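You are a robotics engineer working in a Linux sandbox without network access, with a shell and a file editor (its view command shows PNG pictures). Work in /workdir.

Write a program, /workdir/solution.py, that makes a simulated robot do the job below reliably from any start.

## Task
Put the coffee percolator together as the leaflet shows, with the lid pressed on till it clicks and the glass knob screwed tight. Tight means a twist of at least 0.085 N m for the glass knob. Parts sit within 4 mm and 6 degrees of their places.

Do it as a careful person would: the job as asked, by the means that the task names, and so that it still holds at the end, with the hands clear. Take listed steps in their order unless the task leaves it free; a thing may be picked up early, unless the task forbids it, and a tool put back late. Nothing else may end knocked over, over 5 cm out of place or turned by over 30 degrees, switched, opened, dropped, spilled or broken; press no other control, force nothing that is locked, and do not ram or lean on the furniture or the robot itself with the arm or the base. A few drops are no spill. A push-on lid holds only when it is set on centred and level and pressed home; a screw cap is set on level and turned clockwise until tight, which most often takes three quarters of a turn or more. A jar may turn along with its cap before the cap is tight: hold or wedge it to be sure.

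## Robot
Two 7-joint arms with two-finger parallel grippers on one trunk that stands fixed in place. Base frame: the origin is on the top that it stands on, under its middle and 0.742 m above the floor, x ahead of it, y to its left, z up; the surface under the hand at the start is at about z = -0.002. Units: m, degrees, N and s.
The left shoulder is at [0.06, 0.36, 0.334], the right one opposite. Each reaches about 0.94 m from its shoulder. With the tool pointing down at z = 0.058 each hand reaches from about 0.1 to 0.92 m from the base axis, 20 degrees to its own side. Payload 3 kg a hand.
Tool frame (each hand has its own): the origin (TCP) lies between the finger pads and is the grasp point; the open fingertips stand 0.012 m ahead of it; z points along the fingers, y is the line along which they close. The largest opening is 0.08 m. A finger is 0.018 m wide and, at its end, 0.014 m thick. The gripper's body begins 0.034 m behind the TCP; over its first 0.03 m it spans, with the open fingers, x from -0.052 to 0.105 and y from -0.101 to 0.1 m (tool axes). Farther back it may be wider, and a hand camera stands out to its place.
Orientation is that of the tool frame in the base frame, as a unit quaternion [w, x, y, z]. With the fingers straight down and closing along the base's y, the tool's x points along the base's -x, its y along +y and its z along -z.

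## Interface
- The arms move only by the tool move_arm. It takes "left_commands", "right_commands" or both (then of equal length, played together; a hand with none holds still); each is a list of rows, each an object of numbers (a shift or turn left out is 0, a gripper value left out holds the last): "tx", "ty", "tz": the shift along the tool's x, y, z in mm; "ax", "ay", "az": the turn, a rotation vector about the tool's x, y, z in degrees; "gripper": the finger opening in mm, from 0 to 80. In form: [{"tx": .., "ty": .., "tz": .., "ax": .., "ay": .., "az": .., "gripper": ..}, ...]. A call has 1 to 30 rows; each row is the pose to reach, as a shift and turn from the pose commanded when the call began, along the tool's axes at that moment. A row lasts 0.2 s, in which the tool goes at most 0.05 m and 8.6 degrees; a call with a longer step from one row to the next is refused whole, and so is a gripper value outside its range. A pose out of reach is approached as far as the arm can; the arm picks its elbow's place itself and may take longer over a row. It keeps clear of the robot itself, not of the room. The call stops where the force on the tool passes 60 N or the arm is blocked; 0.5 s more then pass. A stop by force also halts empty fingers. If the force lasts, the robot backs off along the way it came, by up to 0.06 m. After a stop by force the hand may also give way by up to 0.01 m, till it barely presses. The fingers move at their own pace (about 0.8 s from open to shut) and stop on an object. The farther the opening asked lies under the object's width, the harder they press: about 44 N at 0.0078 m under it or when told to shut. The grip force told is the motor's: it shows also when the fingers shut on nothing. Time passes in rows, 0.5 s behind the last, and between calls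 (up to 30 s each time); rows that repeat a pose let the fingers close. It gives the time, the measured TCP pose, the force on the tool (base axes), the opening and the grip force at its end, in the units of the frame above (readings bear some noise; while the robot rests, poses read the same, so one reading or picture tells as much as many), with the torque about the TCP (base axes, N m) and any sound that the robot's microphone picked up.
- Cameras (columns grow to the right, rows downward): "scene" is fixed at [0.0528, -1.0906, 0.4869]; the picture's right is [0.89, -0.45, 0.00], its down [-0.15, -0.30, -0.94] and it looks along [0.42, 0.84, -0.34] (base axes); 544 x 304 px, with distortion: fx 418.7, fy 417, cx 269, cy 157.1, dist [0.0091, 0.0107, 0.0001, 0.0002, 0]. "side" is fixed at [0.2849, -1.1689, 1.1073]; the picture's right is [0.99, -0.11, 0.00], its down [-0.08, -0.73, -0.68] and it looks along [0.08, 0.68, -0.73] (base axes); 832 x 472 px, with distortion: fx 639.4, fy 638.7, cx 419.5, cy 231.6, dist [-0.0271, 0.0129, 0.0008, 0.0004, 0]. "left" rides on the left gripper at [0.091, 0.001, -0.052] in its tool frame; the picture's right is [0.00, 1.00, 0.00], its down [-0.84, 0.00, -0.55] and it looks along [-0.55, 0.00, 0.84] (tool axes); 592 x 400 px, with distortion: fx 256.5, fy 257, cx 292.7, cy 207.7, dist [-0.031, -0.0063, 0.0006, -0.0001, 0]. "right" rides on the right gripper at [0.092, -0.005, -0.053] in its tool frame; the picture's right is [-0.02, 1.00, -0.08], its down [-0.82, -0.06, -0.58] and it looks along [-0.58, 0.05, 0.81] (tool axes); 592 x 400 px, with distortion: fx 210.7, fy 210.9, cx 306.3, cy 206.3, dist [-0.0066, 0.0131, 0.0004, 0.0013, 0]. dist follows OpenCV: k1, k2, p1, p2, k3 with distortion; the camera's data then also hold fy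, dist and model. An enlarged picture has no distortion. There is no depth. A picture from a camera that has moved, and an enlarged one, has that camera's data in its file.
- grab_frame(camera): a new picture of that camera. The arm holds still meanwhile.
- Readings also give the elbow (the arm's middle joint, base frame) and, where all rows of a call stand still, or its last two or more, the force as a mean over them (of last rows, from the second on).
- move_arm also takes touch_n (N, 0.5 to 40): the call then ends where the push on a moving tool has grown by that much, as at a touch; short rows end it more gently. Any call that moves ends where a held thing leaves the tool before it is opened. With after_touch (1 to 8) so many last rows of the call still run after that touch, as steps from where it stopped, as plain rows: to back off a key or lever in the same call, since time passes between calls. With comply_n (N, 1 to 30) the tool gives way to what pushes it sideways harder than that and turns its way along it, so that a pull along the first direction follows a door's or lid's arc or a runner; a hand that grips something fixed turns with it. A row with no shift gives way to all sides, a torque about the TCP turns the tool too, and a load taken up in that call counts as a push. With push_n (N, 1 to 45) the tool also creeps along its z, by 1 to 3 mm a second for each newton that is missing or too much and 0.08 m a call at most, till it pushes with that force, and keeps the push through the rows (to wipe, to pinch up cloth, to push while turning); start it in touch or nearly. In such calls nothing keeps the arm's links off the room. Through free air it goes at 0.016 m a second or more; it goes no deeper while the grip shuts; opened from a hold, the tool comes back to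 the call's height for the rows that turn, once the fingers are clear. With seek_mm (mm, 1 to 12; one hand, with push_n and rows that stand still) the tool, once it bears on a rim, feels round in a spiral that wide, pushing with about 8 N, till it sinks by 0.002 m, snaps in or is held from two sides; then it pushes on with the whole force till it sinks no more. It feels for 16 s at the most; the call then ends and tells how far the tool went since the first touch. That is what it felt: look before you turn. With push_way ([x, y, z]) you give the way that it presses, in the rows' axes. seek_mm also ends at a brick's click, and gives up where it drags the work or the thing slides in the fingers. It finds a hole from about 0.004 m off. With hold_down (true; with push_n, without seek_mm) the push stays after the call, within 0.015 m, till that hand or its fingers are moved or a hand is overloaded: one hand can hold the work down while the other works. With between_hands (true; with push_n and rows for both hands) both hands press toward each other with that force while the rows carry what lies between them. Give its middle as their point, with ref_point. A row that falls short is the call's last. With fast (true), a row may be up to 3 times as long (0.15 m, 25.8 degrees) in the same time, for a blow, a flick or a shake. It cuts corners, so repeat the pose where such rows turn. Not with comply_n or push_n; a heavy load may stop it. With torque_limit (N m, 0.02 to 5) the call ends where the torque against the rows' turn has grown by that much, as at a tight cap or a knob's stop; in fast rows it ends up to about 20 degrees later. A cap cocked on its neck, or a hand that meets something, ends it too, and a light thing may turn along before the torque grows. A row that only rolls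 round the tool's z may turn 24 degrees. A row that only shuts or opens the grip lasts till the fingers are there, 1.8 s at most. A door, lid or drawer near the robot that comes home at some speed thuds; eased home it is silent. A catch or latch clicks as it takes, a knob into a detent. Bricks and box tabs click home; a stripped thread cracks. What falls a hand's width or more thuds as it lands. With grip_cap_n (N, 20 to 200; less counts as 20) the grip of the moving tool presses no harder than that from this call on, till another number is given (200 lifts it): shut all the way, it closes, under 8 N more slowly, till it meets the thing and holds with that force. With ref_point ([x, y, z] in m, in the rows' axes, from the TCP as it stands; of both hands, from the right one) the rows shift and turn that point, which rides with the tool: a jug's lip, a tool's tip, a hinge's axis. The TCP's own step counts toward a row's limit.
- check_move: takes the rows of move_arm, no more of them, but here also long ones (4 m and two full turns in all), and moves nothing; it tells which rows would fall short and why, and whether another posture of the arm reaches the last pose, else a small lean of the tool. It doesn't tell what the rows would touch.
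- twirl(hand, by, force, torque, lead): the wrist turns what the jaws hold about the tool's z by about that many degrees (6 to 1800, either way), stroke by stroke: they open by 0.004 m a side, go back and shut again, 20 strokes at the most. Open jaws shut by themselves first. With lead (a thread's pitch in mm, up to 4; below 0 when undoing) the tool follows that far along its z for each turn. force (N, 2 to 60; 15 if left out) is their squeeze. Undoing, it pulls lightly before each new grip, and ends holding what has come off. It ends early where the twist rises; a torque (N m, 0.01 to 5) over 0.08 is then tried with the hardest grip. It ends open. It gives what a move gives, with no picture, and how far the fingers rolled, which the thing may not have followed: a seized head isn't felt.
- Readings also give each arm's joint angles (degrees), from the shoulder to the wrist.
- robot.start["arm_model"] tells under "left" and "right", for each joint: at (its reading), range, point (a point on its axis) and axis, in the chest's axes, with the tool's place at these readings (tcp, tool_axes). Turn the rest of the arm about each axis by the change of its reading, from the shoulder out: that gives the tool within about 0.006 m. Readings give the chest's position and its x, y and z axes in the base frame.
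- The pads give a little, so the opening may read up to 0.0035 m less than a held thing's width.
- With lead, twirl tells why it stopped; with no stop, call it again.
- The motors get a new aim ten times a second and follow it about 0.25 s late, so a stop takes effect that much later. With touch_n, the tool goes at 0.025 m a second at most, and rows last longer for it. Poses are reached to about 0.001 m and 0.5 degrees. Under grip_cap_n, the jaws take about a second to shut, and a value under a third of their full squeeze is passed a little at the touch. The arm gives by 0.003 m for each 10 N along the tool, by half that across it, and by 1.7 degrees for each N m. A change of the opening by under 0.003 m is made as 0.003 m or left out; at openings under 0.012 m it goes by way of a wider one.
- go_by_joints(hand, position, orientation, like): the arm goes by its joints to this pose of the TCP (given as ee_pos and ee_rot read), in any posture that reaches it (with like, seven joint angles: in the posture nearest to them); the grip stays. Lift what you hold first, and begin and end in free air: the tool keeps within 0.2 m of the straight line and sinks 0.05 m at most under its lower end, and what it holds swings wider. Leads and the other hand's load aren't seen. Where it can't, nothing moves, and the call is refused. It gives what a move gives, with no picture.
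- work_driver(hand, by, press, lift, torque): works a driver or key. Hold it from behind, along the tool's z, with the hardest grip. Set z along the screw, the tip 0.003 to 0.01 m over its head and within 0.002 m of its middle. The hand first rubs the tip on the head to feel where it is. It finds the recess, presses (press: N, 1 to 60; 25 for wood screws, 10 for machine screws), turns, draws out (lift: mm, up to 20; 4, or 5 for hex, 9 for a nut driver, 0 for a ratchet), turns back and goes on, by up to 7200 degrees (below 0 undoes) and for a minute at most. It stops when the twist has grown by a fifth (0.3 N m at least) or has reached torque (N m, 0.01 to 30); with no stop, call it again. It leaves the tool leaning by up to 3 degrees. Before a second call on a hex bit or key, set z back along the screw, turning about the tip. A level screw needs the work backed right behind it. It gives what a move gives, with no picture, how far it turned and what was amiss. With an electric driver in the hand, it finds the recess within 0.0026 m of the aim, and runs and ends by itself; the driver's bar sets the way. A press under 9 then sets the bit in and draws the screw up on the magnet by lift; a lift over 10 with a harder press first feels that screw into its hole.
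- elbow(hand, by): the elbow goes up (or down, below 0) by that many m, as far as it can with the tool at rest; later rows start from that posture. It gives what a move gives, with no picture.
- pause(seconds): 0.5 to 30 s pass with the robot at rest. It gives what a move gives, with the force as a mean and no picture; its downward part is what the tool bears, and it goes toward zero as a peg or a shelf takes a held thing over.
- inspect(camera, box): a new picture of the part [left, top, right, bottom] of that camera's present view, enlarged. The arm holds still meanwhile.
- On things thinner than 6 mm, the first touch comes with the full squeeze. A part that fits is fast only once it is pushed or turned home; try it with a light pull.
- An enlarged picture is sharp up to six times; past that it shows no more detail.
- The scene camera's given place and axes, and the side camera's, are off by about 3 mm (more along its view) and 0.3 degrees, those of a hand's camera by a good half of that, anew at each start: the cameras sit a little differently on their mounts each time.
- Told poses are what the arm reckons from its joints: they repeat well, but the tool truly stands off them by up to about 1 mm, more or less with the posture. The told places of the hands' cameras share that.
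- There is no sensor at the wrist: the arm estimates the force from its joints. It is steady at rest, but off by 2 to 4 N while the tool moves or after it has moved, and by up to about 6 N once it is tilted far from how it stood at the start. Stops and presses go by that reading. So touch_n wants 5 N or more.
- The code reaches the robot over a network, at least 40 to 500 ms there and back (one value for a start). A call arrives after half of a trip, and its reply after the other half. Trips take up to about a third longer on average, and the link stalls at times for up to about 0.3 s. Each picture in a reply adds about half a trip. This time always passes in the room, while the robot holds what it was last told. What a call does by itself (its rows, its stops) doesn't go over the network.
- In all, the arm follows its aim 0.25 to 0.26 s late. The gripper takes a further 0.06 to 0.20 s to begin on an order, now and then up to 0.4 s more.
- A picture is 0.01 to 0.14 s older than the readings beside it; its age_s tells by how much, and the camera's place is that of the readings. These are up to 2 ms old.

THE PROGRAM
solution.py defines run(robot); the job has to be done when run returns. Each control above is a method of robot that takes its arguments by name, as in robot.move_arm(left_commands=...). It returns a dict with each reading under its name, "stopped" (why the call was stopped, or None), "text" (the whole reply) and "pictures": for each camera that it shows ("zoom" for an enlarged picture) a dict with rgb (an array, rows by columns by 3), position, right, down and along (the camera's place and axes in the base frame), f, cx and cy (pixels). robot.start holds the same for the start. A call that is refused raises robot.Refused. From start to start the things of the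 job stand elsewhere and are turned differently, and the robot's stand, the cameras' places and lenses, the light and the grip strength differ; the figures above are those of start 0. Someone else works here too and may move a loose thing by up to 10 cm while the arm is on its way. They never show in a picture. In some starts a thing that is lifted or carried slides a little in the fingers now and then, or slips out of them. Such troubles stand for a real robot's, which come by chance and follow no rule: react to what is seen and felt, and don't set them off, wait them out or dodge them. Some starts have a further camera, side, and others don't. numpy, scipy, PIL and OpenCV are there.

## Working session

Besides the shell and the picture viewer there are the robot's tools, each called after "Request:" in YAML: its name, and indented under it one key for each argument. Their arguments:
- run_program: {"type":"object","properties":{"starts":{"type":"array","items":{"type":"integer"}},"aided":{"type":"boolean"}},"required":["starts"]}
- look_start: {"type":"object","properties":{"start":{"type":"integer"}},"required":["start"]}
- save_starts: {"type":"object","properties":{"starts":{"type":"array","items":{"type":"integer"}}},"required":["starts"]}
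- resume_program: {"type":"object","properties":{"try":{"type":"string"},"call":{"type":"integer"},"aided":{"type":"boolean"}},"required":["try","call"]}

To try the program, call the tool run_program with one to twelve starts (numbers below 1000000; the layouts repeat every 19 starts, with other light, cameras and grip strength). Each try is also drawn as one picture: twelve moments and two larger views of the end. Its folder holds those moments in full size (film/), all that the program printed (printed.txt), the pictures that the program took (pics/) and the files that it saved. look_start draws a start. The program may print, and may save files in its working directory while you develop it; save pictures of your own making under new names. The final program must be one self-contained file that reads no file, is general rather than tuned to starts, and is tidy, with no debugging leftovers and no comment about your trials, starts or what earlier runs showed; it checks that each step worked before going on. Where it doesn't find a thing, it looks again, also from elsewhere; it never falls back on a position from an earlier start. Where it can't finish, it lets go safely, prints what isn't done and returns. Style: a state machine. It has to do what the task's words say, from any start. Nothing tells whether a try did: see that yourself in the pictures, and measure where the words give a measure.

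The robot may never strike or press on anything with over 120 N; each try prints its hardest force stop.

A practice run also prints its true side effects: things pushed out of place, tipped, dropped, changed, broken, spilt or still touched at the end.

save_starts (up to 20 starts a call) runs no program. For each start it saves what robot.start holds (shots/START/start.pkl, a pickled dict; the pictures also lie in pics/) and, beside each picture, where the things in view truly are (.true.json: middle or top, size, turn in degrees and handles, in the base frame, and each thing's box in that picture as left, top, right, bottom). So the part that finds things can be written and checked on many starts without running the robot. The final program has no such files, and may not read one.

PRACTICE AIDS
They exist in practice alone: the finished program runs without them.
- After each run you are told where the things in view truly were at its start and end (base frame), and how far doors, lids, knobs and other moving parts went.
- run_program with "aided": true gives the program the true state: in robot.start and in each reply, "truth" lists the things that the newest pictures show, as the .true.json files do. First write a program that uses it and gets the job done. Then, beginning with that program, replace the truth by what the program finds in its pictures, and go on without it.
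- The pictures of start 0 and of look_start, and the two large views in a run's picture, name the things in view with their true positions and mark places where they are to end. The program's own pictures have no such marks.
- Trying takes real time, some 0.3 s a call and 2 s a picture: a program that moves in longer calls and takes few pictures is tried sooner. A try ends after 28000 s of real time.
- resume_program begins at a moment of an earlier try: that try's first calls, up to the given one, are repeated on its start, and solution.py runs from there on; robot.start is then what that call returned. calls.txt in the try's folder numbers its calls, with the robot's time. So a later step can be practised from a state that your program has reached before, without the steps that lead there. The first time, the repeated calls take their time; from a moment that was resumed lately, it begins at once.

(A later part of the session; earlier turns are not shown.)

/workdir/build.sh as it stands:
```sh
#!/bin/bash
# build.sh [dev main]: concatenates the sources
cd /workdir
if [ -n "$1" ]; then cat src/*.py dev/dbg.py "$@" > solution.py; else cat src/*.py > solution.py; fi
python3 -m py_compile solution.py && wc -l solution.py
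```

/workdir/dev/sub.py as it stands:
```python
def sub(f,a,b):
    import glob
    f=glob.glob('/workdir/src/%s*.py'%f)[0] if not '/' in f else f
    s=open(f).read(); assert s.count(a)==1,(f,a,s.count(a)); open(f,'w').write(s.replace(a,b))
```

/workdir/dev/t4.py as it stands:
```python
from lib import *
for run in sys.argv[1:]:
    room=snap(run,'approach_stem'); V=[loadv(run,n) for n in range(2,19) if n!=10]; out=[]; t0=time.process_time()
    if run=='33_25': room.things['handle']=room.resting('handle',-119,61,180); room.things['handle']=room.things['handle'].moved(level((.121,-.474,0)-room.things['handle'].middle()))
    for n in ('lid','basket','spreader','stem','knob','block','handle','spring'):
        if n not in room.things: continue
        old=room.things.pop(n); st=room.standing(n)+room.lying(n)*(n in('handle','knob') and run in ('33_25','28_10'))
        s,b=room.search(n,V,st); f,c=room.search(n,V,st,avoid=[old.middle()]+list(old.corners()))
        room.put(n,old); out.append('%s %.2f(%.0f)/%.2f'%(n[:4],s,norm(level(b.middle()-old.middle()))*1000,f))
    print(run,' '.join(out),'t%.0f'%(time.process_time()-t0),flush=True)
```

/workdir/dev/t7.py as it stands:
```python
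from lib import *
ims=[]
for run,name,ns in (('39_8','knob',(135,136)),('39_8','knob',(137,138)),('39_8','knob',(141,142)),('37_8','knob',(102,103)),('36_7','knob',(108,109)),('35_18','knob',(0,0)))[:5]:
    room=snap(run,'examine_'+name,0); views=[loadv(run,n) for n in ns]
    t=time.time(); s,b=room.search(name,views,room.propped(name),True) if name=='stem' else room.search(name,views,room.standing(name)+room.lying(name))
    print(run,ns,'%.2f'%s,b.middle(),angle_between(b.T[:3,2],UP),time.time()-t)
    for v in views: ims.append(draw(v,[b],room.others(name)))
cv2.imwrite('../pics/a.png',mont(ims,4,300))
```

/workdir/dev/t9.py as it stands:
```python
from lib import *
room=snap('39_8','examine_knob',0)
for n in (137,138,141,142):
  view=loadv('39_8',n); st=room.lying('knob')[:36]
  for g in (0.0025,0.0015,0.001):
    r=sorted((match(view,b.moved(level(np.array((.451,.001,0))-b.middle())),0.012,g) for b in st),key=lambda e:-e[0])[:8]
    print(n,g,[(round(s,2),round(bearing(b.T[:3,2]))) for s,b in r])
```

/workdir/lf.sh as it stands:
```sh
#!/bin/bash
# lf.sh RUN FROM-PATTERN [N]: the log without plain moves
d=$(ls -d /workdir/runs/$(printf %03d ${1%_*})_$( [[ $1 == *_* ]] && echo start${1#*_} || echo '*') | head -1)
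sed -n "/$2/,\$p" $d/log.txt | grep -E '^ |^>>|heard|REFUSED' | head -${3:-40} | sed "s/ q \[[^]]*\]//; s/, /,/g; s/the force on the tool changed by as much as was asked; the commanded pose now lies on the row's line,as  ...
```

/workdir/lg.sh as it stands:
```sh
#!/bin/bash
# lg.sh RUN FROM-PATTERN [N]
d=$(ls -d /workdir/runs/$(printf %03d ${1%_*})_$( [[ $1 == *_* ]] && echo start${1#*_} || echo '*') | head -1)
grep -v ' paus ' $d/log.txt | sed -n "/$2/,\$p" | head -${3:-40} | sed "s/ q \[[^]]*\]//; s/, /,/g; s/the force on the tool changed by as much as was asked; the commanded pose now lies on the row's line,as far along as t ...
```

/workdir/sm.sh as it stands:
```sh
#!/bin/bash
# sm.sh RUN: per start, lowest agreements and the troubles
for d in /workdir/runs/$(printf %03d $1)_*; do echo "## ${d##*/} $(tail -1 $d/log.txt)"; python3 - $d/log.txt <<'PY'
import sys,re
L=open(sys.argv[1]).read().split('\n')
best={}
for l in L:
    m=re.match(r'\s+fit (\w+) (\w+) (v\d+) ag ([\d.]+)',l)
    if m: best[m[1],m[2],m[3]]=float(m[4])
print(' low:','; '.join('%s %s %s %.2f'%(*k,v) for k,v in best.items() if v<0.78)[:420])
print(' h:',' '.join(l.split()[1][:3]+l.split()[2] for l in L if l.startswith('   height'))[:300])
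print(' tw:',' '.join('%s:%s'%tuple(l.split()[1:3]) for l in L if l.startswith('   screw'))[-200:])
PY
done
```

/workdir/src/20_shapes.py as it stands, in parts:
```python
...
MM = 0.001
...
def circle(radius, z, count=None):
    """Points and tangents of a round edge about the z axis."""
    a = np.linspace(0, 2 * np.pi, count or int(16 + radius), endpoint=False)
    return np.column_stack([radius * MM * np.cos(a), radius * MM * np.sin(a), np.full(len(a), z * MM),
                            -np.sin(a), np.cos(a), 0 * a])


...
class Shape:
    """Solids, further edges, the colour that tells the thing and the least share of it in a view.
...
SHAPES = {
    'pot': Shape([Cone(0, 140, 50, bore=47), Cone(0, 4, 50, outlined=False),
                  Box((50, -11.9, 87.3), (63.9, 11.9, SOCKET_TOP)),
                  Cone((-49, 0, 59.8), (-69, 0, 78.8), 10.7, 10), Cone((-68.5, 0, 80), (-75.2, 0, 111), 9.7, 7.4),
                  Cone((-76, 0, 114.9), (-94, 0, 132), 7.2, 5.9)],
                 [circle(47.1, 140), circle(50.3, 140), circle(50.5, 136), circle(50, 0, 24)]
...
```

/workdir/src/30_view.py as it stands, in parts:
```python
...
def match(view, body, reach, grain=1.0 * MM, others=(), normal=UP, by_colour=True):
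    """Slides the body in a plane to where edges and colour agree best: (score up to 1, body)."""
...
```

```bash
cd /workdir/dev; cat > e1.py <<'EOF'
from sub import sub
sub('20', """    'knob': Shape(SHAPES['knob'].solids, [], 'pale', ridges=SHAPES['knob'].ridges + [circle(12.5, 0), circle(18, 7)],
                  blur=0.7),""", """    'knob': Shape(SHAPES['knob'].solids, [], 'pale', 0.95,
                  [circle(16.9, 22.2, 20), circle(12, 29.4, 14), circle(12.5, 0, 40), circle(18, 7, 50)], blur=0.7),""")
sub('35', "3 + len(starts) // 30):\n                yield match(view, body, reach / 3, grain)", "3 + min(len(starts) // 12, 4)):\n                yield match(view, body, reach / 3, min(grain, 1.5 * MM))")
sub('35', "4 + len(views) // 4 + len(alike) // 20)", "4 + len(views) // 4 + min(len(alike) // 9, 6))")
EOF
python3 e1.py; python3 t9.py | grep -v "0.001 " | cut -c1-90; python3 t7.py; python3 t4.py 37_8 37_13 33_25 35_18
```

```text
137 0.0025 [(0.66, -20), (0.66, -10), (0.66, 0), (0.64, 30), (0.64, 160), (0.63, -160), (0
137 0.0015 [(0.69, 30), (0.67, 20), (0.65, 160), (0.64, 170), (0.63, -20), (0.62, -10), (0
138 0.0025 [(0.6, 30), (0.58, -100), (0.58, -80), (0.58, -70), (0.58, 120), (0.57, 130), (
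138 0.0015 [(0.62, 30), (0.56, -80), (0.55, 130), (0.54, -110), (0.53, 120), (0.52, 100), 
141 0.0025 [(0.63, 20), (0.63, -80), (0.63, 130), (0.62, 120), (0.61, 160), (0.61, -70), (
141 0.0015 [(0.66, 30), (0.65, 20), (0.64, 130), (0.62, -80), (0.61, 160), (0.58, -70), (0
142 0.0025 [(0.67, -150), (0.66, -120), (0.66, -110), (0.64, -70), (0.63, 30), (0.63, -80)
142 0.0015 [(0.66, 30), (0.66, -110), (0.65, -120), (0.65, -150), (0.64, -80), (0.63, 20),
39_8 (135, 136) 0.64 [0.4501 0.0016 0.0086] 124.0 6.786710023880005
39_8 (137, 138) 0.55 [0.4508 0.0013 0.0078] 94.0 6.873129844665527
39_8 (141, 142) 0.61 [0.4508 0.0013 0.0078] 94.0 6.916548252105713
37_8 (102, 103) 0.60 [ 0.2218 -0.455   0.0089] 157.0 7.107182741165161
36_7 (108, 109) 0.40 [ 0.2635 -0.3915  0.0153] 94.0 6.6693174839019775
37_8 lid 0.77(0)/0.10 bask 0.64(0)/0.16 spre 0.78(0)/0.00 stem 0.72(0)/0.14 knob 0.66(0)/0.12 bloc 0.20(14)/0.15 hand 0.66(0)/0.19 spri 0.54(0)/0.00 t52
37_13 lid 0.79(0)/0.11 bask 0.57(0)/0.22 spre 0.76(0)/0.00 stem 0.69(0)/0.00 knob 0.66(0)/0.18 bloc 0.14(14)/0.00 hand 0.45(0)/0.23 spri 0.47(0)/0.00 t47
33_25 lid 0.77(0)/0.14 bask 0.62(0)/0.11 spre 0.75(0)/0.00 stem 0.65(0)/0.00 knob 0.64(1)/0.18 bloc 0.58(0)/0.00 hand 0.50(1)/0.40 spri 0.50(0)/0.00 t187
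35_18 lid 0.78(0)/0.16 bask 0.54(0)/0.36 spre 0.82(0)/0.00 stem 0.67(0)/0.06 knob 0.52(1)/0.21 bloc 0.69(0)/0.00 hand 0.65(0)/0.18 spri 0.48(0)/0.00 t56
```

```bash
cd /workdir; ./build.sh dev/m_job.py; df -h . | tail -1
```

```text
2243 solution.py
/dev/vda        252G  5.1G   77G   7% /
```

Request:
run_program:
  starts: [4,39,44,52,45,47]
  aided: true

```text
start 4: the program ran to its end; ended at 806 s after 468 calls; force stops 0; side effects: none; picture: runs/040_start4/film.png
truly, at the start (base frame, m): percolator pot middle [0.271, 0.024, 0.057], turned 16.0 degrees; pump stem middle [0.276, -0.231, 0.06], turned -140.0 degrees; brass spring middle [0.168, -0.148, 0.0], turned -130.0 degrees; coffee basket middle [0.024, 0.117, 0.016], turned 104.0 degrees; spreader plate middle [0.307, 0.289, -0.001], turned 138.0 degrees; pot handle middle [0.379, -0.092, 0.039], turned -37.0 degrees; pot lid middle [0.306, -0.43, 0.007], turned -15.0 degrees; leaflet middle [0.535, -0.27, 0.116], turned -92.0 degrees
truly, at the end (base frame, m): percolator pot middle [0.276, 0.031, 0.057], turned -25.0 degrees; pump stem middle [0.289, 0.024, 0.064], turned -166.0 degrees; brass spring middle [0.289, 0.024, 0.064], turned -133.0 degrees; coffee basket middle [0.29, 0.025, 0.096], turned 170.0 degrees; spreader plate middle [0.29, 0.025, 0.118], turned 54.0 degrees; pot handle middle [0.358, -0.006, 0.065], turned -25.0 degrees; pot lid middle [0.29, 0.025, 0.131], turned -24.0 degrees; glass knob middle [0.29, 0.025, 0.155], turned -26.0 degrees
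basket: the right hand did not arrive: out of reach
spreader: the spreader is not where it was
The percolator is put together.

start 39: the program ran to its end; ended at 1029 s after 688 calls; force stops 0; side effects: none; picture: runs/040_start39/film.png
truly, at the start (base frame, m): percolator pot middle [0.304, 0.217, 0.058], turned -178.0 degrees; pump stem middle [0.101, 0.533, 0.061], turned -125.0 degrees; brass spring middle [0.369, 0.628, -0.001], turned 169.0 degrees; coffee basket middle [0.139, -0.017, 0.016], turned 70.0 degrees; spreader plate middle [0.595, 0.383, -0.002], turned -155.0 degrees; pot handle middle [0.351, 0.093, 0.04], turned -43.0 degrees; pot lid middle [0.312, 0.536, 0.006], turned 129.0 degrees; glass knob middle [0.467, 0.166, 0.007], turned -70.0 degrees; leaflet middle [0.636, 0.018, 0.126], turned -89.0 degrees; handle block middle [0.311, -0.157, 0.019], turned -70.0 degrees
truly, at the end (base frame, m): percolator pot middle [0.284, 0.202, 0.058], turned 49.0 degrees; pump stem middle [0.293, 0.214, 0.065], turned 58.0 degrees; brass spring middle [0.292, 0.214, 0.065], turned 14.0 degrees; coffee basket middle [0.292, 0.214, 0.099], turned -64.0 degrees; spreader plate middle [0.292, 0.214, 0.122], turned 52.0 degrees; pot handle middle [0.345, 0.272, 0.066], turned 49.0 degrees; pot lid middle [0.294, 0.214, 0.135], turned -84.0 degrees; glass knob middle [0.294, 0.214, 0.16], turned 23.0 degrees
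knob: it does not go in
knob: it does not go in
knob: it does not go in
The percolator is put together.

start 44: the program ran to its end; ended at 1684 s after 2566 calls; force stops 0; side effects: none; picture: runs/040_start44/film.png
truly, at the start (base frame, m): percolator pot middle [0.325, -0.142, 0.062], turned -158.0 degrees; pump stem middle [0.428, 0.178, 0.065], turned -50.0 degrees; brass spring middle [0.119, -0.196, 0.003], turned -22.0 degrees; coffee basket middle [0.309, 0.04, 0.019], turned 62.0 degrees; spreader plate middle [0.439, 0.323, 0.001], turned -30.0 degrees; pot handle middle [0.132, -0.447, 0.043], turned 55.0 degrees; pot lid middle [0.382, -0.33, 0.01], turned 112.0 degrees; glass knob middle [0.354, -0.058, 0.01], turned 137.0 degrees; leaflet middle [0.597, -0.33, 0.135], turned -91.0 degrees
truly, at the end (base frame, m): percolator pot middle [0.308, -0.17, 0.062], turned 74.0 degrees; pump stem middle [0.312, -0.155, 0.068], turned 146.0 degrees; brass spring middle [0.313, -0.155, 0.068], turned -127.0 degrees; coffee basket middle [0.313, -0.155, 0.102], turned -77.0 degrees; spreader plate middle [0.313, -0.156, 0.125], turned 148.0 degrees; pot handle middle [0.132, -0.447, 0.043], turned 55.0 degrees; pot lid middle [0.312, -0.155, 0.139], turned -9.0 degrees; glass knob middle [0.312, -0.155, 0.163], turned 75.0 degrees
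basket: the basket is not between the fingers
handle: there is no way to take it
handle: there is no way to take it
handle: there is no way to take it
handle: there is no way to take it
handle: there is no way to take it
handle: there is no way to take it
handle: there is no way to take it
handle: there is no way to take it
handle: there is no way to take it
handle: there is no way to take it
handle: there is no way to take it
handle: there is no way to take it
handle: there is no way to take it
Not done: handle not put on.

start 52: the program ran to its end; ended at 1096 s after 612 calls; force stops 0; side effects: none; picture: runs/040_start52/film.png
truly, at the start (base frame, m): percolator pot middle [0.548, -0.08, 0.067], turned 69.0 degrees; pump stem middle [0.425, -0.17, 0.07], turned -56.0 degrees; brass spring middle [0.29, 0.004, 0.007], turned 91.0 degrees; coffee basket middle [0.345, -0.339, 0.024], turned -140.0 degrees; spreader plate middle [0.29, -0.138, 0.006], turned -156.0 degrees; pot handle middle [0.218, -0.448, 0.048], turned -15.0 degrees; pot lid middle [0.441, 0.12, 0.014], turned 156.0 degrees; glass knob middle [0.539, -0.303, 0.015], turned -165.0 degrees; leaflet middle [0.69, -0.423, 0.138], turned -94.0 degrees
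truly, at the end (base frame, m): percolator pot middle [0.548, -0.077, 0.067], turned 56.0 degrees; pump stem middle [0.558, -0.064, 0.074], turned -56.0 degrees; brass spring middle [0.557, -0.065, 0.074], turned 87.0 degrees; coffee basket middle [0.558, -0.064, 0.108], turned -121.0 degrees; spreader plate middle [0.558, -0.064, 0.131], turned -158.0 degrees; pot handle middle [0.601, 0.001, 0.075], turned 56.0 degrees; pot lid middle [0.557, -0.064, 0.145], turned 94.0 degrees; glass knob middle [0.557, -0.064, 0.17], turned -119.0 degrees
lid: it slipped out of the fingers
handle: it slipped out of the fingers
handle: the fingers did not close on the handle
handle: the fingers did not close on the handle
handle: the fingers did not close on the handle
handle: the fingers did not close on the handle
handle: the fingers did not close on the handle
The percolator is put together.

start 45: the program ran to its end; ended at 2244 s after 1297 calls; force stops 0; side effects: none; picture: runs/040_start45/film.png
truly, at the start (base frame, m): percolator pot middle [0.289, -0.149, 0.066], turned 124.0 degrees; pump stem middle [0.416, 0.016, 0.069], turned 105.0 degrees; brass spring middle [0.193, 0.25, 0.007], turned -133.0 degrees; coffee basket middle [0.258, -0.006, 0.024], turned 54.0 degrees; spreader plate middle [0.369, 0.17, 0.006], turned 137.0 degrees; pot handle middle [0.485, -0.33, 0.048], turned -134.0 degrees; pot lid middle [0.463, -0.137, 0.014], turned 22.0 degrees; glass knob middle [0.253, -0.384, 0.015], turned 43.0 degrees; leaflet middle [0.714, -0.39, 0.135], turned -90.0 degrees; handle block middle [0.434, -0.488, 0.015], turned -72.0 degrees
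truly, at the end (base frame, m): percolator pot middle [0.287, -0.16, 0.066], turned 117.0 degrees; pump stem middle [0.279, -0.146, 0.073], turned 77.0 degrees; brass spring middle [0.28, -0.146, 0.073], turned -84.0 degrees; coffee basket middle [0.28, -0.146, 0.107], turned 51.0 degrees; spreader plate middle [0.28, -0.146, 0.13], turned 103.0 degrees; pot handle middle [0.485, -0.33, 0.048], turned -134.0 degrees; pot lid middle [0.28, -0.145, 0.144], turned 3.0 degrees; glass knob middle [0.4, -0.001, 0.015], turned -180.0 degrees
knob: it does not go in
knob: it does not go in
knob: it does not go in
knob: it does not go in
knob: it does not go in
knob: it does not go in
knob: it does not go in
knob: it does not go in
knob: it does not go in
knob: it does not go in
knob: it does not go in
Not done: knob, handle not put on.

start 47: the program ran to its end; ended at 981 s after 676 calls; force stops 7, the hardest at 453 N; side effects: none; picture: runs/040_start47/film.png
truly, at the start (base frame, m): percolator pot middle [0.373, -0.079, 0.057], turned 111.0 degrees; pump stem middle [0.523, -0.036, 0.06], turned -157.0 degrees; brass spring middle [0.239, 0.122, 0.001], turned 104.0 degrees; coffee basket middle [0.13, 0.21, 0.016], turned -122.0 degrees; spreader plate middle [0.313, 0.055, -0.001], turned -79.0 degrees; pot handle middle [0.231, -0.079, 0.039], turned -163.0 degrees; pot lid middle [0.404, -0.281, 0.008], turned 96.0 degrees; glass knob middle [0.092, -0.21, 0.008], turned -4.0 degrees; leaflet middle [0.608, -0.322, 0.124], turned -99.0 degrees; handle block middle [0.241, -0.396, 0.008], turned -79.0 degrees
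truly, at the end (base frame, m): percolator pot middle [0.491, 0.2, 0.057], turned 177.0 degrees; pump stem middle [0.477, 0.201, 0.064], turned -129.0 degrees; brass spring middle [0.478, 0.201, 0.064], turned 128.0 degrees; coffee basket middle [0.478, 0.201, 0.096], turned -98.0 degrees; spreader plate middle [0.478, 0.201, 0.118], turned -91.0 degrees; pot handle middle [0.231, -0.079, 0.039], turned -163.0 degrees; pot lid middle [0.476, 0.201, 0.131], turned 176.0 degrees; glass knob middle [0.476, 0.201, 0.161], turned 129.0 degrees
knob: the left hand did not arrive: out of reach
knob: the left hand did not arrive: out of reach
knob: the left hand did not arrive: out of reach
knob: it does not go in
knob: it does not go in
knob: it does not go in
knob: it does not go in
knob: it does not go in
knob: the left arm was stopped: stopped (left hand): the force on the tool passed its limit at 89 N (the readings are from after the stop); the commanded pose is now the measured one
knob: the left arm was stopped: stopped (left hand): the force on the tool passed its limit at 74 N (the readings are from after the stop); the commanded pose is now the measured one
knob: the left arm was stopped: stopped (left hand): the force on the tool passed its limit at 443 N (the readings are from after the stop); the commanded pose is now the measured one
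knob: the left arm was stopped: stopped (left hand): the force on the tool passed its limit at 87 N (the readings are from after the stop); the commanded pose is now the measured one
knob: the left arm was stopped: stopped (left hand): the force on the tool passed its limit at 163 N (the readings are from after the stop); the commanded pose is now the measured one
the left arm was stopped: stopped (left hand): the force on the tool passed its limit at 60 N (the readings are from after the stop); the commanded pose is now the measured one
the left arm was stopped: stopped (left hand): the force on the tool passed its limit at 453 N (the readings are from after the stop); the commanded pose is now the measured one
Not done: knob, handle not put on.
```

```bash
cd /workdir; ./sm.sh 40 | cut -c1-330; W=125 ./lf.sh 40_45 "take knob" 16
```

```text
## 040_start39 seated 7 cpu 237
 low: 
 h: ste4.4 spr121.6 bas85.9 spr127.9 lid134.2 kno165.7 kno165.9 kno165.7 kno165.6 kno165.6 kno165.5 kno166.0 kno165.8 kno165.9 kno166.0 kno166.2 kno165.7 kno165.4 kno165.7 kno166.6 kno166.6 kno165.6 kno165.7 kno165.6 kno166.3 kno166.4 kno166.2 kno165.6 kno165.5 kno165.6 kno165.9 kno165.6 kno166.2 kno166
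 tw: 130:0.05 260:-0.02 389:0.04 519:0.04 576:0.01 604:-0.01 632:-0.01 661:0.05 689:-0.04 717:-0.01 746:0.08 754:0.08 761:-0.02 790:0.12 797:0.07 805:0.2 813:0.19
## 040_start4 seated 7 cpu 113
 low: take spreader v49 0.13; locate spreader v54 0.66
 h: ste4.3 spr111.6 bas87.6 spr127.5 lid135.0 kno164.4 han27.6
 tw: 138:-0.02 278:0.02 416:0.01 554:0.03 584:-0.04 613:-0.02 643:-0.01 675:0.1 683:0.11 690:0.2 697:0.06 705:0.28
## 040_start44 seated 6 cpu 771
 low: see_held spring v29 0.60; take basket v35 0.47; locate knob v70 0.69; take knob v71 0.55
 h: ste3.4 spr117.9 bas86.3 spr127.8 lid133.8 kno164.5
 tw: 133:0.01 232:-0.1 365:0.04 497:-0.07 569:-0.07 596:-0.04 616:0.11 624:-0.02 639:0.06 666:0.07 693:0.08 699:-0.03 715:0.24 721:0.19 727:0.22
## 040_start45 seated 5 cpu 377
 low: locate knob v63 0.68; locate knob v153 0.43; locate knob v155 0.70; locate knob v179 0.48; locate knob v205 0.39; locate knob v207 0.68; take side_knob v230 0.76; take side_knob v231 0.75; locate knob v281 0.68; locate knob v283 0.40; locate knob v285 0.68
 h: ste5.0 spr118.6 bas86.6 spr128.1 lid134.9 kno166.7 kno166.3 kno167.5 kno167.5 kno167.6 kno167.4 kno167.4 kno167.2 kno167.4 kno167.5 kno167.4 kno167.6 kno166.0 kno166.1 kno166.2 kno167.1 kno167.2 kno166.9 kno167.0 kno167.1 kno167.1 kno167.3 kno167.2 kno166.3 kno166.5 kno166.5 kno166.7 kno167.6 kno167
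 tw: 
## 040_start47 seated 5 cpu 167
 low: 
 h: ste4.2 spr111.4 bas85.0 spr128.3 lid134.6 kno166.0 kno166.1 kno166.7 kno166.5 kno166.0 kno165.9 kno166.9 kno166.9 kno166.9 kno167.0 kno166.8 kno166.3 kno166.2 kno166.6 kno167.2 kno167.2 kno166.4 kno166.2 kno167.1 kno167.3 kno167.2 kno167.4 kno166.1 kno166.3 kno166.3 kno166.5 kno166.4 kno166.4 kno166
 tw: 
## 040_start52 seated 7 cpu 410
 low: locate handle v82 0.77; locate handle v120 0.71
 h: ste4.1 spr110.9 bas86.6 spr128.5 lid134.7 kno165.1 han27.1
 tw: 57:0.0 81:-0.01 215:-0.02 235:0.02 340:0.0 473:0.01 575:-0.05 604:-0.01 619:0.05 639:0.13 646:0.19 653:0.3
 take knob v54 ag 0.97 at [253.7 -384. -3.] d [-0. -0.3 0.2] yaw 0.7 s 0.981
 take knob v55 ag 0.96 at [253.3 -384.1 -1.] d [-0.5 -0.1 2.] yaw 0.7 s 0.970
 take knob v55 ag 0.96 at [253.2 -384.1 -0.8] d [0.2 0.1 -0.7] yaw 0.7 s 0.968
 see_held knob v56 ag 0.94 at [375.8 -162.8 200.6] d [-0. -0.1 0.1] tilt 0.3 yaw 3.7 s 0.969
 see_pot closed v57 ag 1.00 at [280.2 -136.9 -2.2] d [-0.1 0.2 -0.1] yaw 123.8 s 0.974
 see_seat lid v58 ag 0.95 at [280.2 -136.9 127.3] d [-0. 0.1 0.1] tilt 0.2 yaw 123.8 s 0.974
 height knob 166.7
 see_pot closed v59 ag 0.96 at [280.9 -135.1 -2.4] d [0.2 -0. -0.2] yaw 123.9 s 0.974
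 search knob v60..61 109 score 0.11 (([62.,-268., 14.]),'tilt 94 yaw -75') cpu 1
 search knob v60..61 56 score 0.59 (([281.,-135., 165.]),'tilt 21 yaw 129') cpu 6
 search knob v62..63 56 score 0.47 (([281.,-132., 178.]),'tilt 1 yaw 125') cpu 5
 locate knob v63 ag 0.68 at [280.8 -132.7 162.6] d [-0.3 -1.1 -1.1] tilt 1.6 yaw 124.2 s 0.962
 search knob v60..61 84 score 0.00 (([296.,-143., 50.]),'tilt 0 yaw 124') cpu 4
 locate knob (([281.,-133., 177.]),1) true ([0.281,-0.136,0.175],46.0,0)
 take knob v64 ag 0.96 at [280.7 -134.6 162.3] d [0.3 -1.2 -0.3] tilt 0.1 yaw 124.2 s 0.961
 take knob v65 ag 0.86 at [281.2 -136.1 159.8] d [0.5 -1.5 -2.4] tilt 0.4 yaw 124.2 s 0.978
```

```bash
cd /workdir; sed -n '/approach knob/,$p' runs/040_start47/log.txt | grep -E "^==|^>>|see_pot|locate knob [(N]|REFUSED|heard" | sed 's/  */ /g; s/ knob call//' | cut -c1-100 | head -70 | tr '\n' ';'; echo; grep -n -B14 -m1 "at 89 N" runs/040_start47/log.txt | sed 's/ q \[[^]]*\]//; s/  */ /g' | cut -c1-150
```

```text
== approach 177;== take 186;== carry 193;194 go_by_joints left REFUSED it found no way there; nothing moved;>> knob: the left hand did not arrive: out of reach;== recover 196;== set_down 197;198 go_by_joints left REFUSED it found no way there; nothing moved;>> knob: the left hand did not arrive: out of reach;== recover 200;== set_down 201;202 go_by_joints left REFUSED it found no way there; nothing moved;>> knob: the left hand did not arrive: out of reach;== recover 204;== set_down 205;== examine 214; fit see_pot closed v57 ag 1.00 at [369.2 -65.8 -7.4] d [ 0.1 -0.2 0.4] tilt 0.0 yaw 111.0 s 0.924; locate knob (array([401., 99., 6.]), 0) true ([0.4, 0.1, 0.008], 86.0, 0);== approach 232;== take 235;== carry 242;== insert 244; fit see_pot closed v65 ag 0.94 at [369.3 -66.9 -7.6] d [-0.1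 -0.2 -0.2] tilt 0.0 yaw 110.8 s 0.924;>> knob: it does not go in;== recover 293;== set_down 294;== examine 304; fit see_pot closed v79 ag 1.00 at [375.9 -67.4 -7.2] d [-0.1 -0. 0.4] tilt 0.0 yaw 111.9 s 0.924; locate knob (array([451., 100., 6.]), 0) true ([0.45, 0.1, 0.008], 85.0, 0);== approach 322;== take 325;== carry 332;== insert 334; fit see_pot closed v87 ag 0.95 at [375.8 -68.6 -7.7] d [ 0. -0.3 -0.5] tilt 0.0 yaw 111.7 s 0.924;>> knob: it does not go in;== recover 383;== set_down 384;== examine 394; fit see_pot closed v101 ag 1.00 at [380.2 -64.2 -7.1] d [0. 0.4 0.6] tilt 0.0 yaw 112.0 s 0.924; locate knob (array([500., 49., 7.]), 0) true ([0.499, 0.049, 0.008], 86.0, 0);== approach 412;== take 415;== carry 422;== insert 425; fit see_pot closed v109 ag 0.95 at [380.5 -65.4 -7.7] d [-0.4 -0.4 -0.6] tilt 0.0 yaw 111.9 s 0.924;>> knob: it does not go in;== recover 474;== set_down 475;== examine 485; fit see_pot closed v123 ag 0.99 at [383.6 -66.1 -7.1] d [0. 0.1 0.6] tilt 0.0 yaw 112.7 s 0.924; locate knob (array([500., 49., 7.]), 0) true ([0.5, 0.05, 0.008], 87.0, 0);== approach 503;== take 506;== carry 513;== insert 516; fit see_pot closed v131 ag 0.95 at [383.8 -67. -7.6] d [-0.6 -1. -0.5] tilt 0.0 yaw 112.5 s 0.924;>> knob: it does not go in;== recover 566;== set_down 567;== examine 577; fit see_pot closed v145 ag 1.00 at [386.5 -63.9 -7.4] d [0.3 0.1 0.2] tilt 0.0 yaw 113.3 s 0.924; locate knob (array([502., 50., 6.]), 0) true ([0.501, 0.049, 0.008], 89.0, 0);== approach 595;== take 598;== carry 605;== insert 607; fit see_pot closed v153 ag 0.95 at [386.9 -64.7 -7.7] d [-0.3 -0. -0.3] tilt 0.0 yaw 113.1 s 0.924;>> knob: it does not go in;== recover 656;== set_down 657;
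803-650 move l t 925.1 [0.385, -0.0661, 0.1676] F [-1.7, -1.3, 3.3] Mz -0.06 op 0.0306 28.5 {'touch_n': 6} ["stopped in row 4 (left hand): the force o
804- height knob 166.6
805-651 move l t 926.0 [0.3843, -0.0654, 0.1717] F [-3.2, -0.9, -3.2] Mz -0.17 op 0.0306 28.2 
806- fit see_held knob v164 ag 1.00 at [384.8 -65.1 150.3] d [-0. 0. 0.] tilt 0.1 yaw -6.7 s 0.932
807-653 move l t 928.0 [0.3879, -0.0677, 0.1675] F [-2.9, 0.0, 3.5] Mz 0.0 op 0.0306 28.6 {'touch_n': 6} ["stopped in row 6 (left hand): the force on 
808-654 move l t 929.3 [0.3874, -0.0673, 0.1676] F [-1.8, -0.6, 3.1] Mz -0.04 op 0.0306 28.5 {'touch_n': 6} ["stopped in row 3 (left hand): the force 
809- height knob 166.6
810-655 move l t 930.1 [0.3872, -0.0669, 0.1717] F [-2.6, -1.0, -4.2] Mz -0.22 op 0.0306 28.6 
811- fit see_held knob v165 ag 1.00 at [387.7 -66.8 150.5] d [-0. 0.1 0. ] tilt 0.3 yaw -6.7 s 0.932
812->> knob: it does not go in
813-== recover knob call 656
814-657 move l t 933.0 [0.3871, -0.067, 0.2138] F [-1.0, 1.0, -3.9] Mz -0.23 op 0.0306 28.4 
815-== set_down knob call 657
816-658 go_b l t 936.3 [0.3873, -0.0662, 0.2437] F [-2.9, 0.6, -3.6] Mz -0.07 op 0.0306 28.6 dq2.6 
817:659 go_b l t 937.9 [0.4555, 0.0611, 0.1649] F [-2.0, 1.7, -2.1] Mz 0.11 op 0.0309 30.2 dq6.0 ['stops so far: 1, the hardest at 89 N', 'stopped (le
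```

```bash
cd /workdir; for p in knob lid handle stem spring basket spreader; do echo -n "$p: "; grep -h "see_seated $p" runs/03[3-9]*/log.txt runs/04*/log.txt | sed 's/  */ /g; s/\[ /[/g' | sed -E 's/.* ag ([0-9.]+) .* d \[([^ ]+) ([^ ]+) ([^] ]+) ?\].*/\1,\4/' | tr '\n' ' '; echo; done; grep -h "height" runs/03[3-9]*/log.txt runs/04*/log.txt | awk '{if(!($2 in lo)||$3<lo[$2])lo[$2]=$3; if($3>hi[$2])hi[$2]=$3} END{for(k in lo)print k,lo[k],hi[k]}'; ./lg.sh 40_52 "slipped" 400 | sed -n '/handle: it slipped/,$p' | grep -E "grip_cap|locate handle [(N]|take handle v" | sed 's/  */ /g' | cut -c1-130 | head -12
```

```text
knob: 0.92,0.5 0.96,0.5 0.90,0.6 0.81,0.9 0.95,0.9 0.98,1. 0.86,1. 0.96,1. 0.91,1.2 0.95,0.9 0.95,0.8 0.88,0.9 
lid: 0.98,-0.1 0.97,0.1 0.94,0.1 0.94,0. 0.97,-0.2 0.94,0. 0.96,0.1 0.97,0. 0.97,0.2 0.99,0.1 0.98,0.1 0.94,-0. 0.99,-0.1 0.96,0. 0.94,-0. 
handle: 0.91,1.3 0.95,-0.4 0.88,0.6 1.00,0.7 0.94,5.5 0.97,-0. 0.95,-0.2 0.98,-0.1 0.94,-0.2 
stem: 0.95,1. 1.00,0.7 0.95,1.2 0.91,0.6 0.97,1.6 0.94,1.7 0.91,1.7 0.86,1.5 0.95,0.7 0.96,2.2 0.91,1.2 0.95,1.3 0.93,1. 0.96,2.1 0.88,0.4 
spring: 1.00,0.5 0.96,-0.1 0.95,-0.1 0.95,-0.9 1.00,-0.4 1.00,-0.8 0.96,-0.6 0.96,-0.8 0.92,-1. 1.00,-1. 0.96,-0.4 1.00,-0.8 1.00,-0.6 1.00,-1.2 1.00,-0.3 
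basket: 0.92,1.4 0.96,0.6 0.95,0.3 0.93,1.1 0.91,0.1 0.86,1.3 0.95,1.2 0.94,1.3 0.90,1.4 0.95,0.8 0.96,1.1 0.94,1.1 0.95,1.5 0.94,0.5 0.91,1.1 
spreader: 0.98,1.1 0.86,1.2 0.88,0.5 0.90,1.9 0.94,-0.2 0.93,1.5 0.79,0.8 0.87,1.4 0.94,0.1 0.87,0.8 0.88,1.2 0.85,0.8 0.96,1.3 0.80,0.4 0.91,0.9 
basket 84.7 87.6
lid 133.2 135.5
spreader 127.0 128.5
knob 163.4 168.9
spring 110.6 133.1
handle 26.8 29.3
stem 3.0 5.2
 locate handle (array([ 323.,-499., 9.]),90) true ([0.323,-0.498,0.024],165.0,90)
 fit take handle v76 ag 0.92 at [ 275.7 -486.8 8.8] d [ 0.9 -0.5 0.1] tilt 0.9 yaw -40.0 s 0.983
 fit take handle v77 ag 0.91 at [ 275.2 -486.5 8.1] d [-0.4 0.3 -0.7] tilt 0.1 yaw -29.7 s 0.984
361 move r t 550.2 [0.3619,-0.5081,0.0312] F [0.0,-2.4,0.1] Mz -0.22 op 0.0194 26.2 {'grip_cap_n': 30} 
 locate handle (array([ 323.,-499., 9.]),90) true ([0.323,-0.498,0.024],166.0,90)
 fit take handle v83 ag 0.94 at [ 274.8 -485.9 9.3] d [ 0.1 -0.1 -0. ] tilt 0.2 yaw -145.4 s 0.982
 fit take handle v84 ag 0.88 at [ 275. -486.3 7.6] d [ 0.2 -0.3 -1.6] tilt 1.1 yaw -0.9 s 0.982
389 move r t 626.9 [0.3619,-0.5074,0.0301] F [0.3,-1.7,-0.5] Mz -0.21 op 0.0194 26.4 {'grip_cap_n': 30} 
 locate handle (array([ 323.,-500., 9.]),90) true ([0.324,-0.499,0.024],165.0,90)
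 fit take handle v107 ag 0.99 at [ 276. -486.4 8.6] d [ 0.6 -0.6 -0.7] tilt 0.9 yaw -39.7 s 0.980
 fit take handle v108 ag 0.91 at [ 275.5 -486.2 7.7] d [-0.5 0.2 -0.8] tilt 0.4 yaw -58.1 s 0.983
446 move r t 744.4 [0.3614,-0.5096,0.0303] F [0.1,-2.4,0.9] Mz 0.11 op 0.0194 25.0 {'grip_cap_n': 30} 
```

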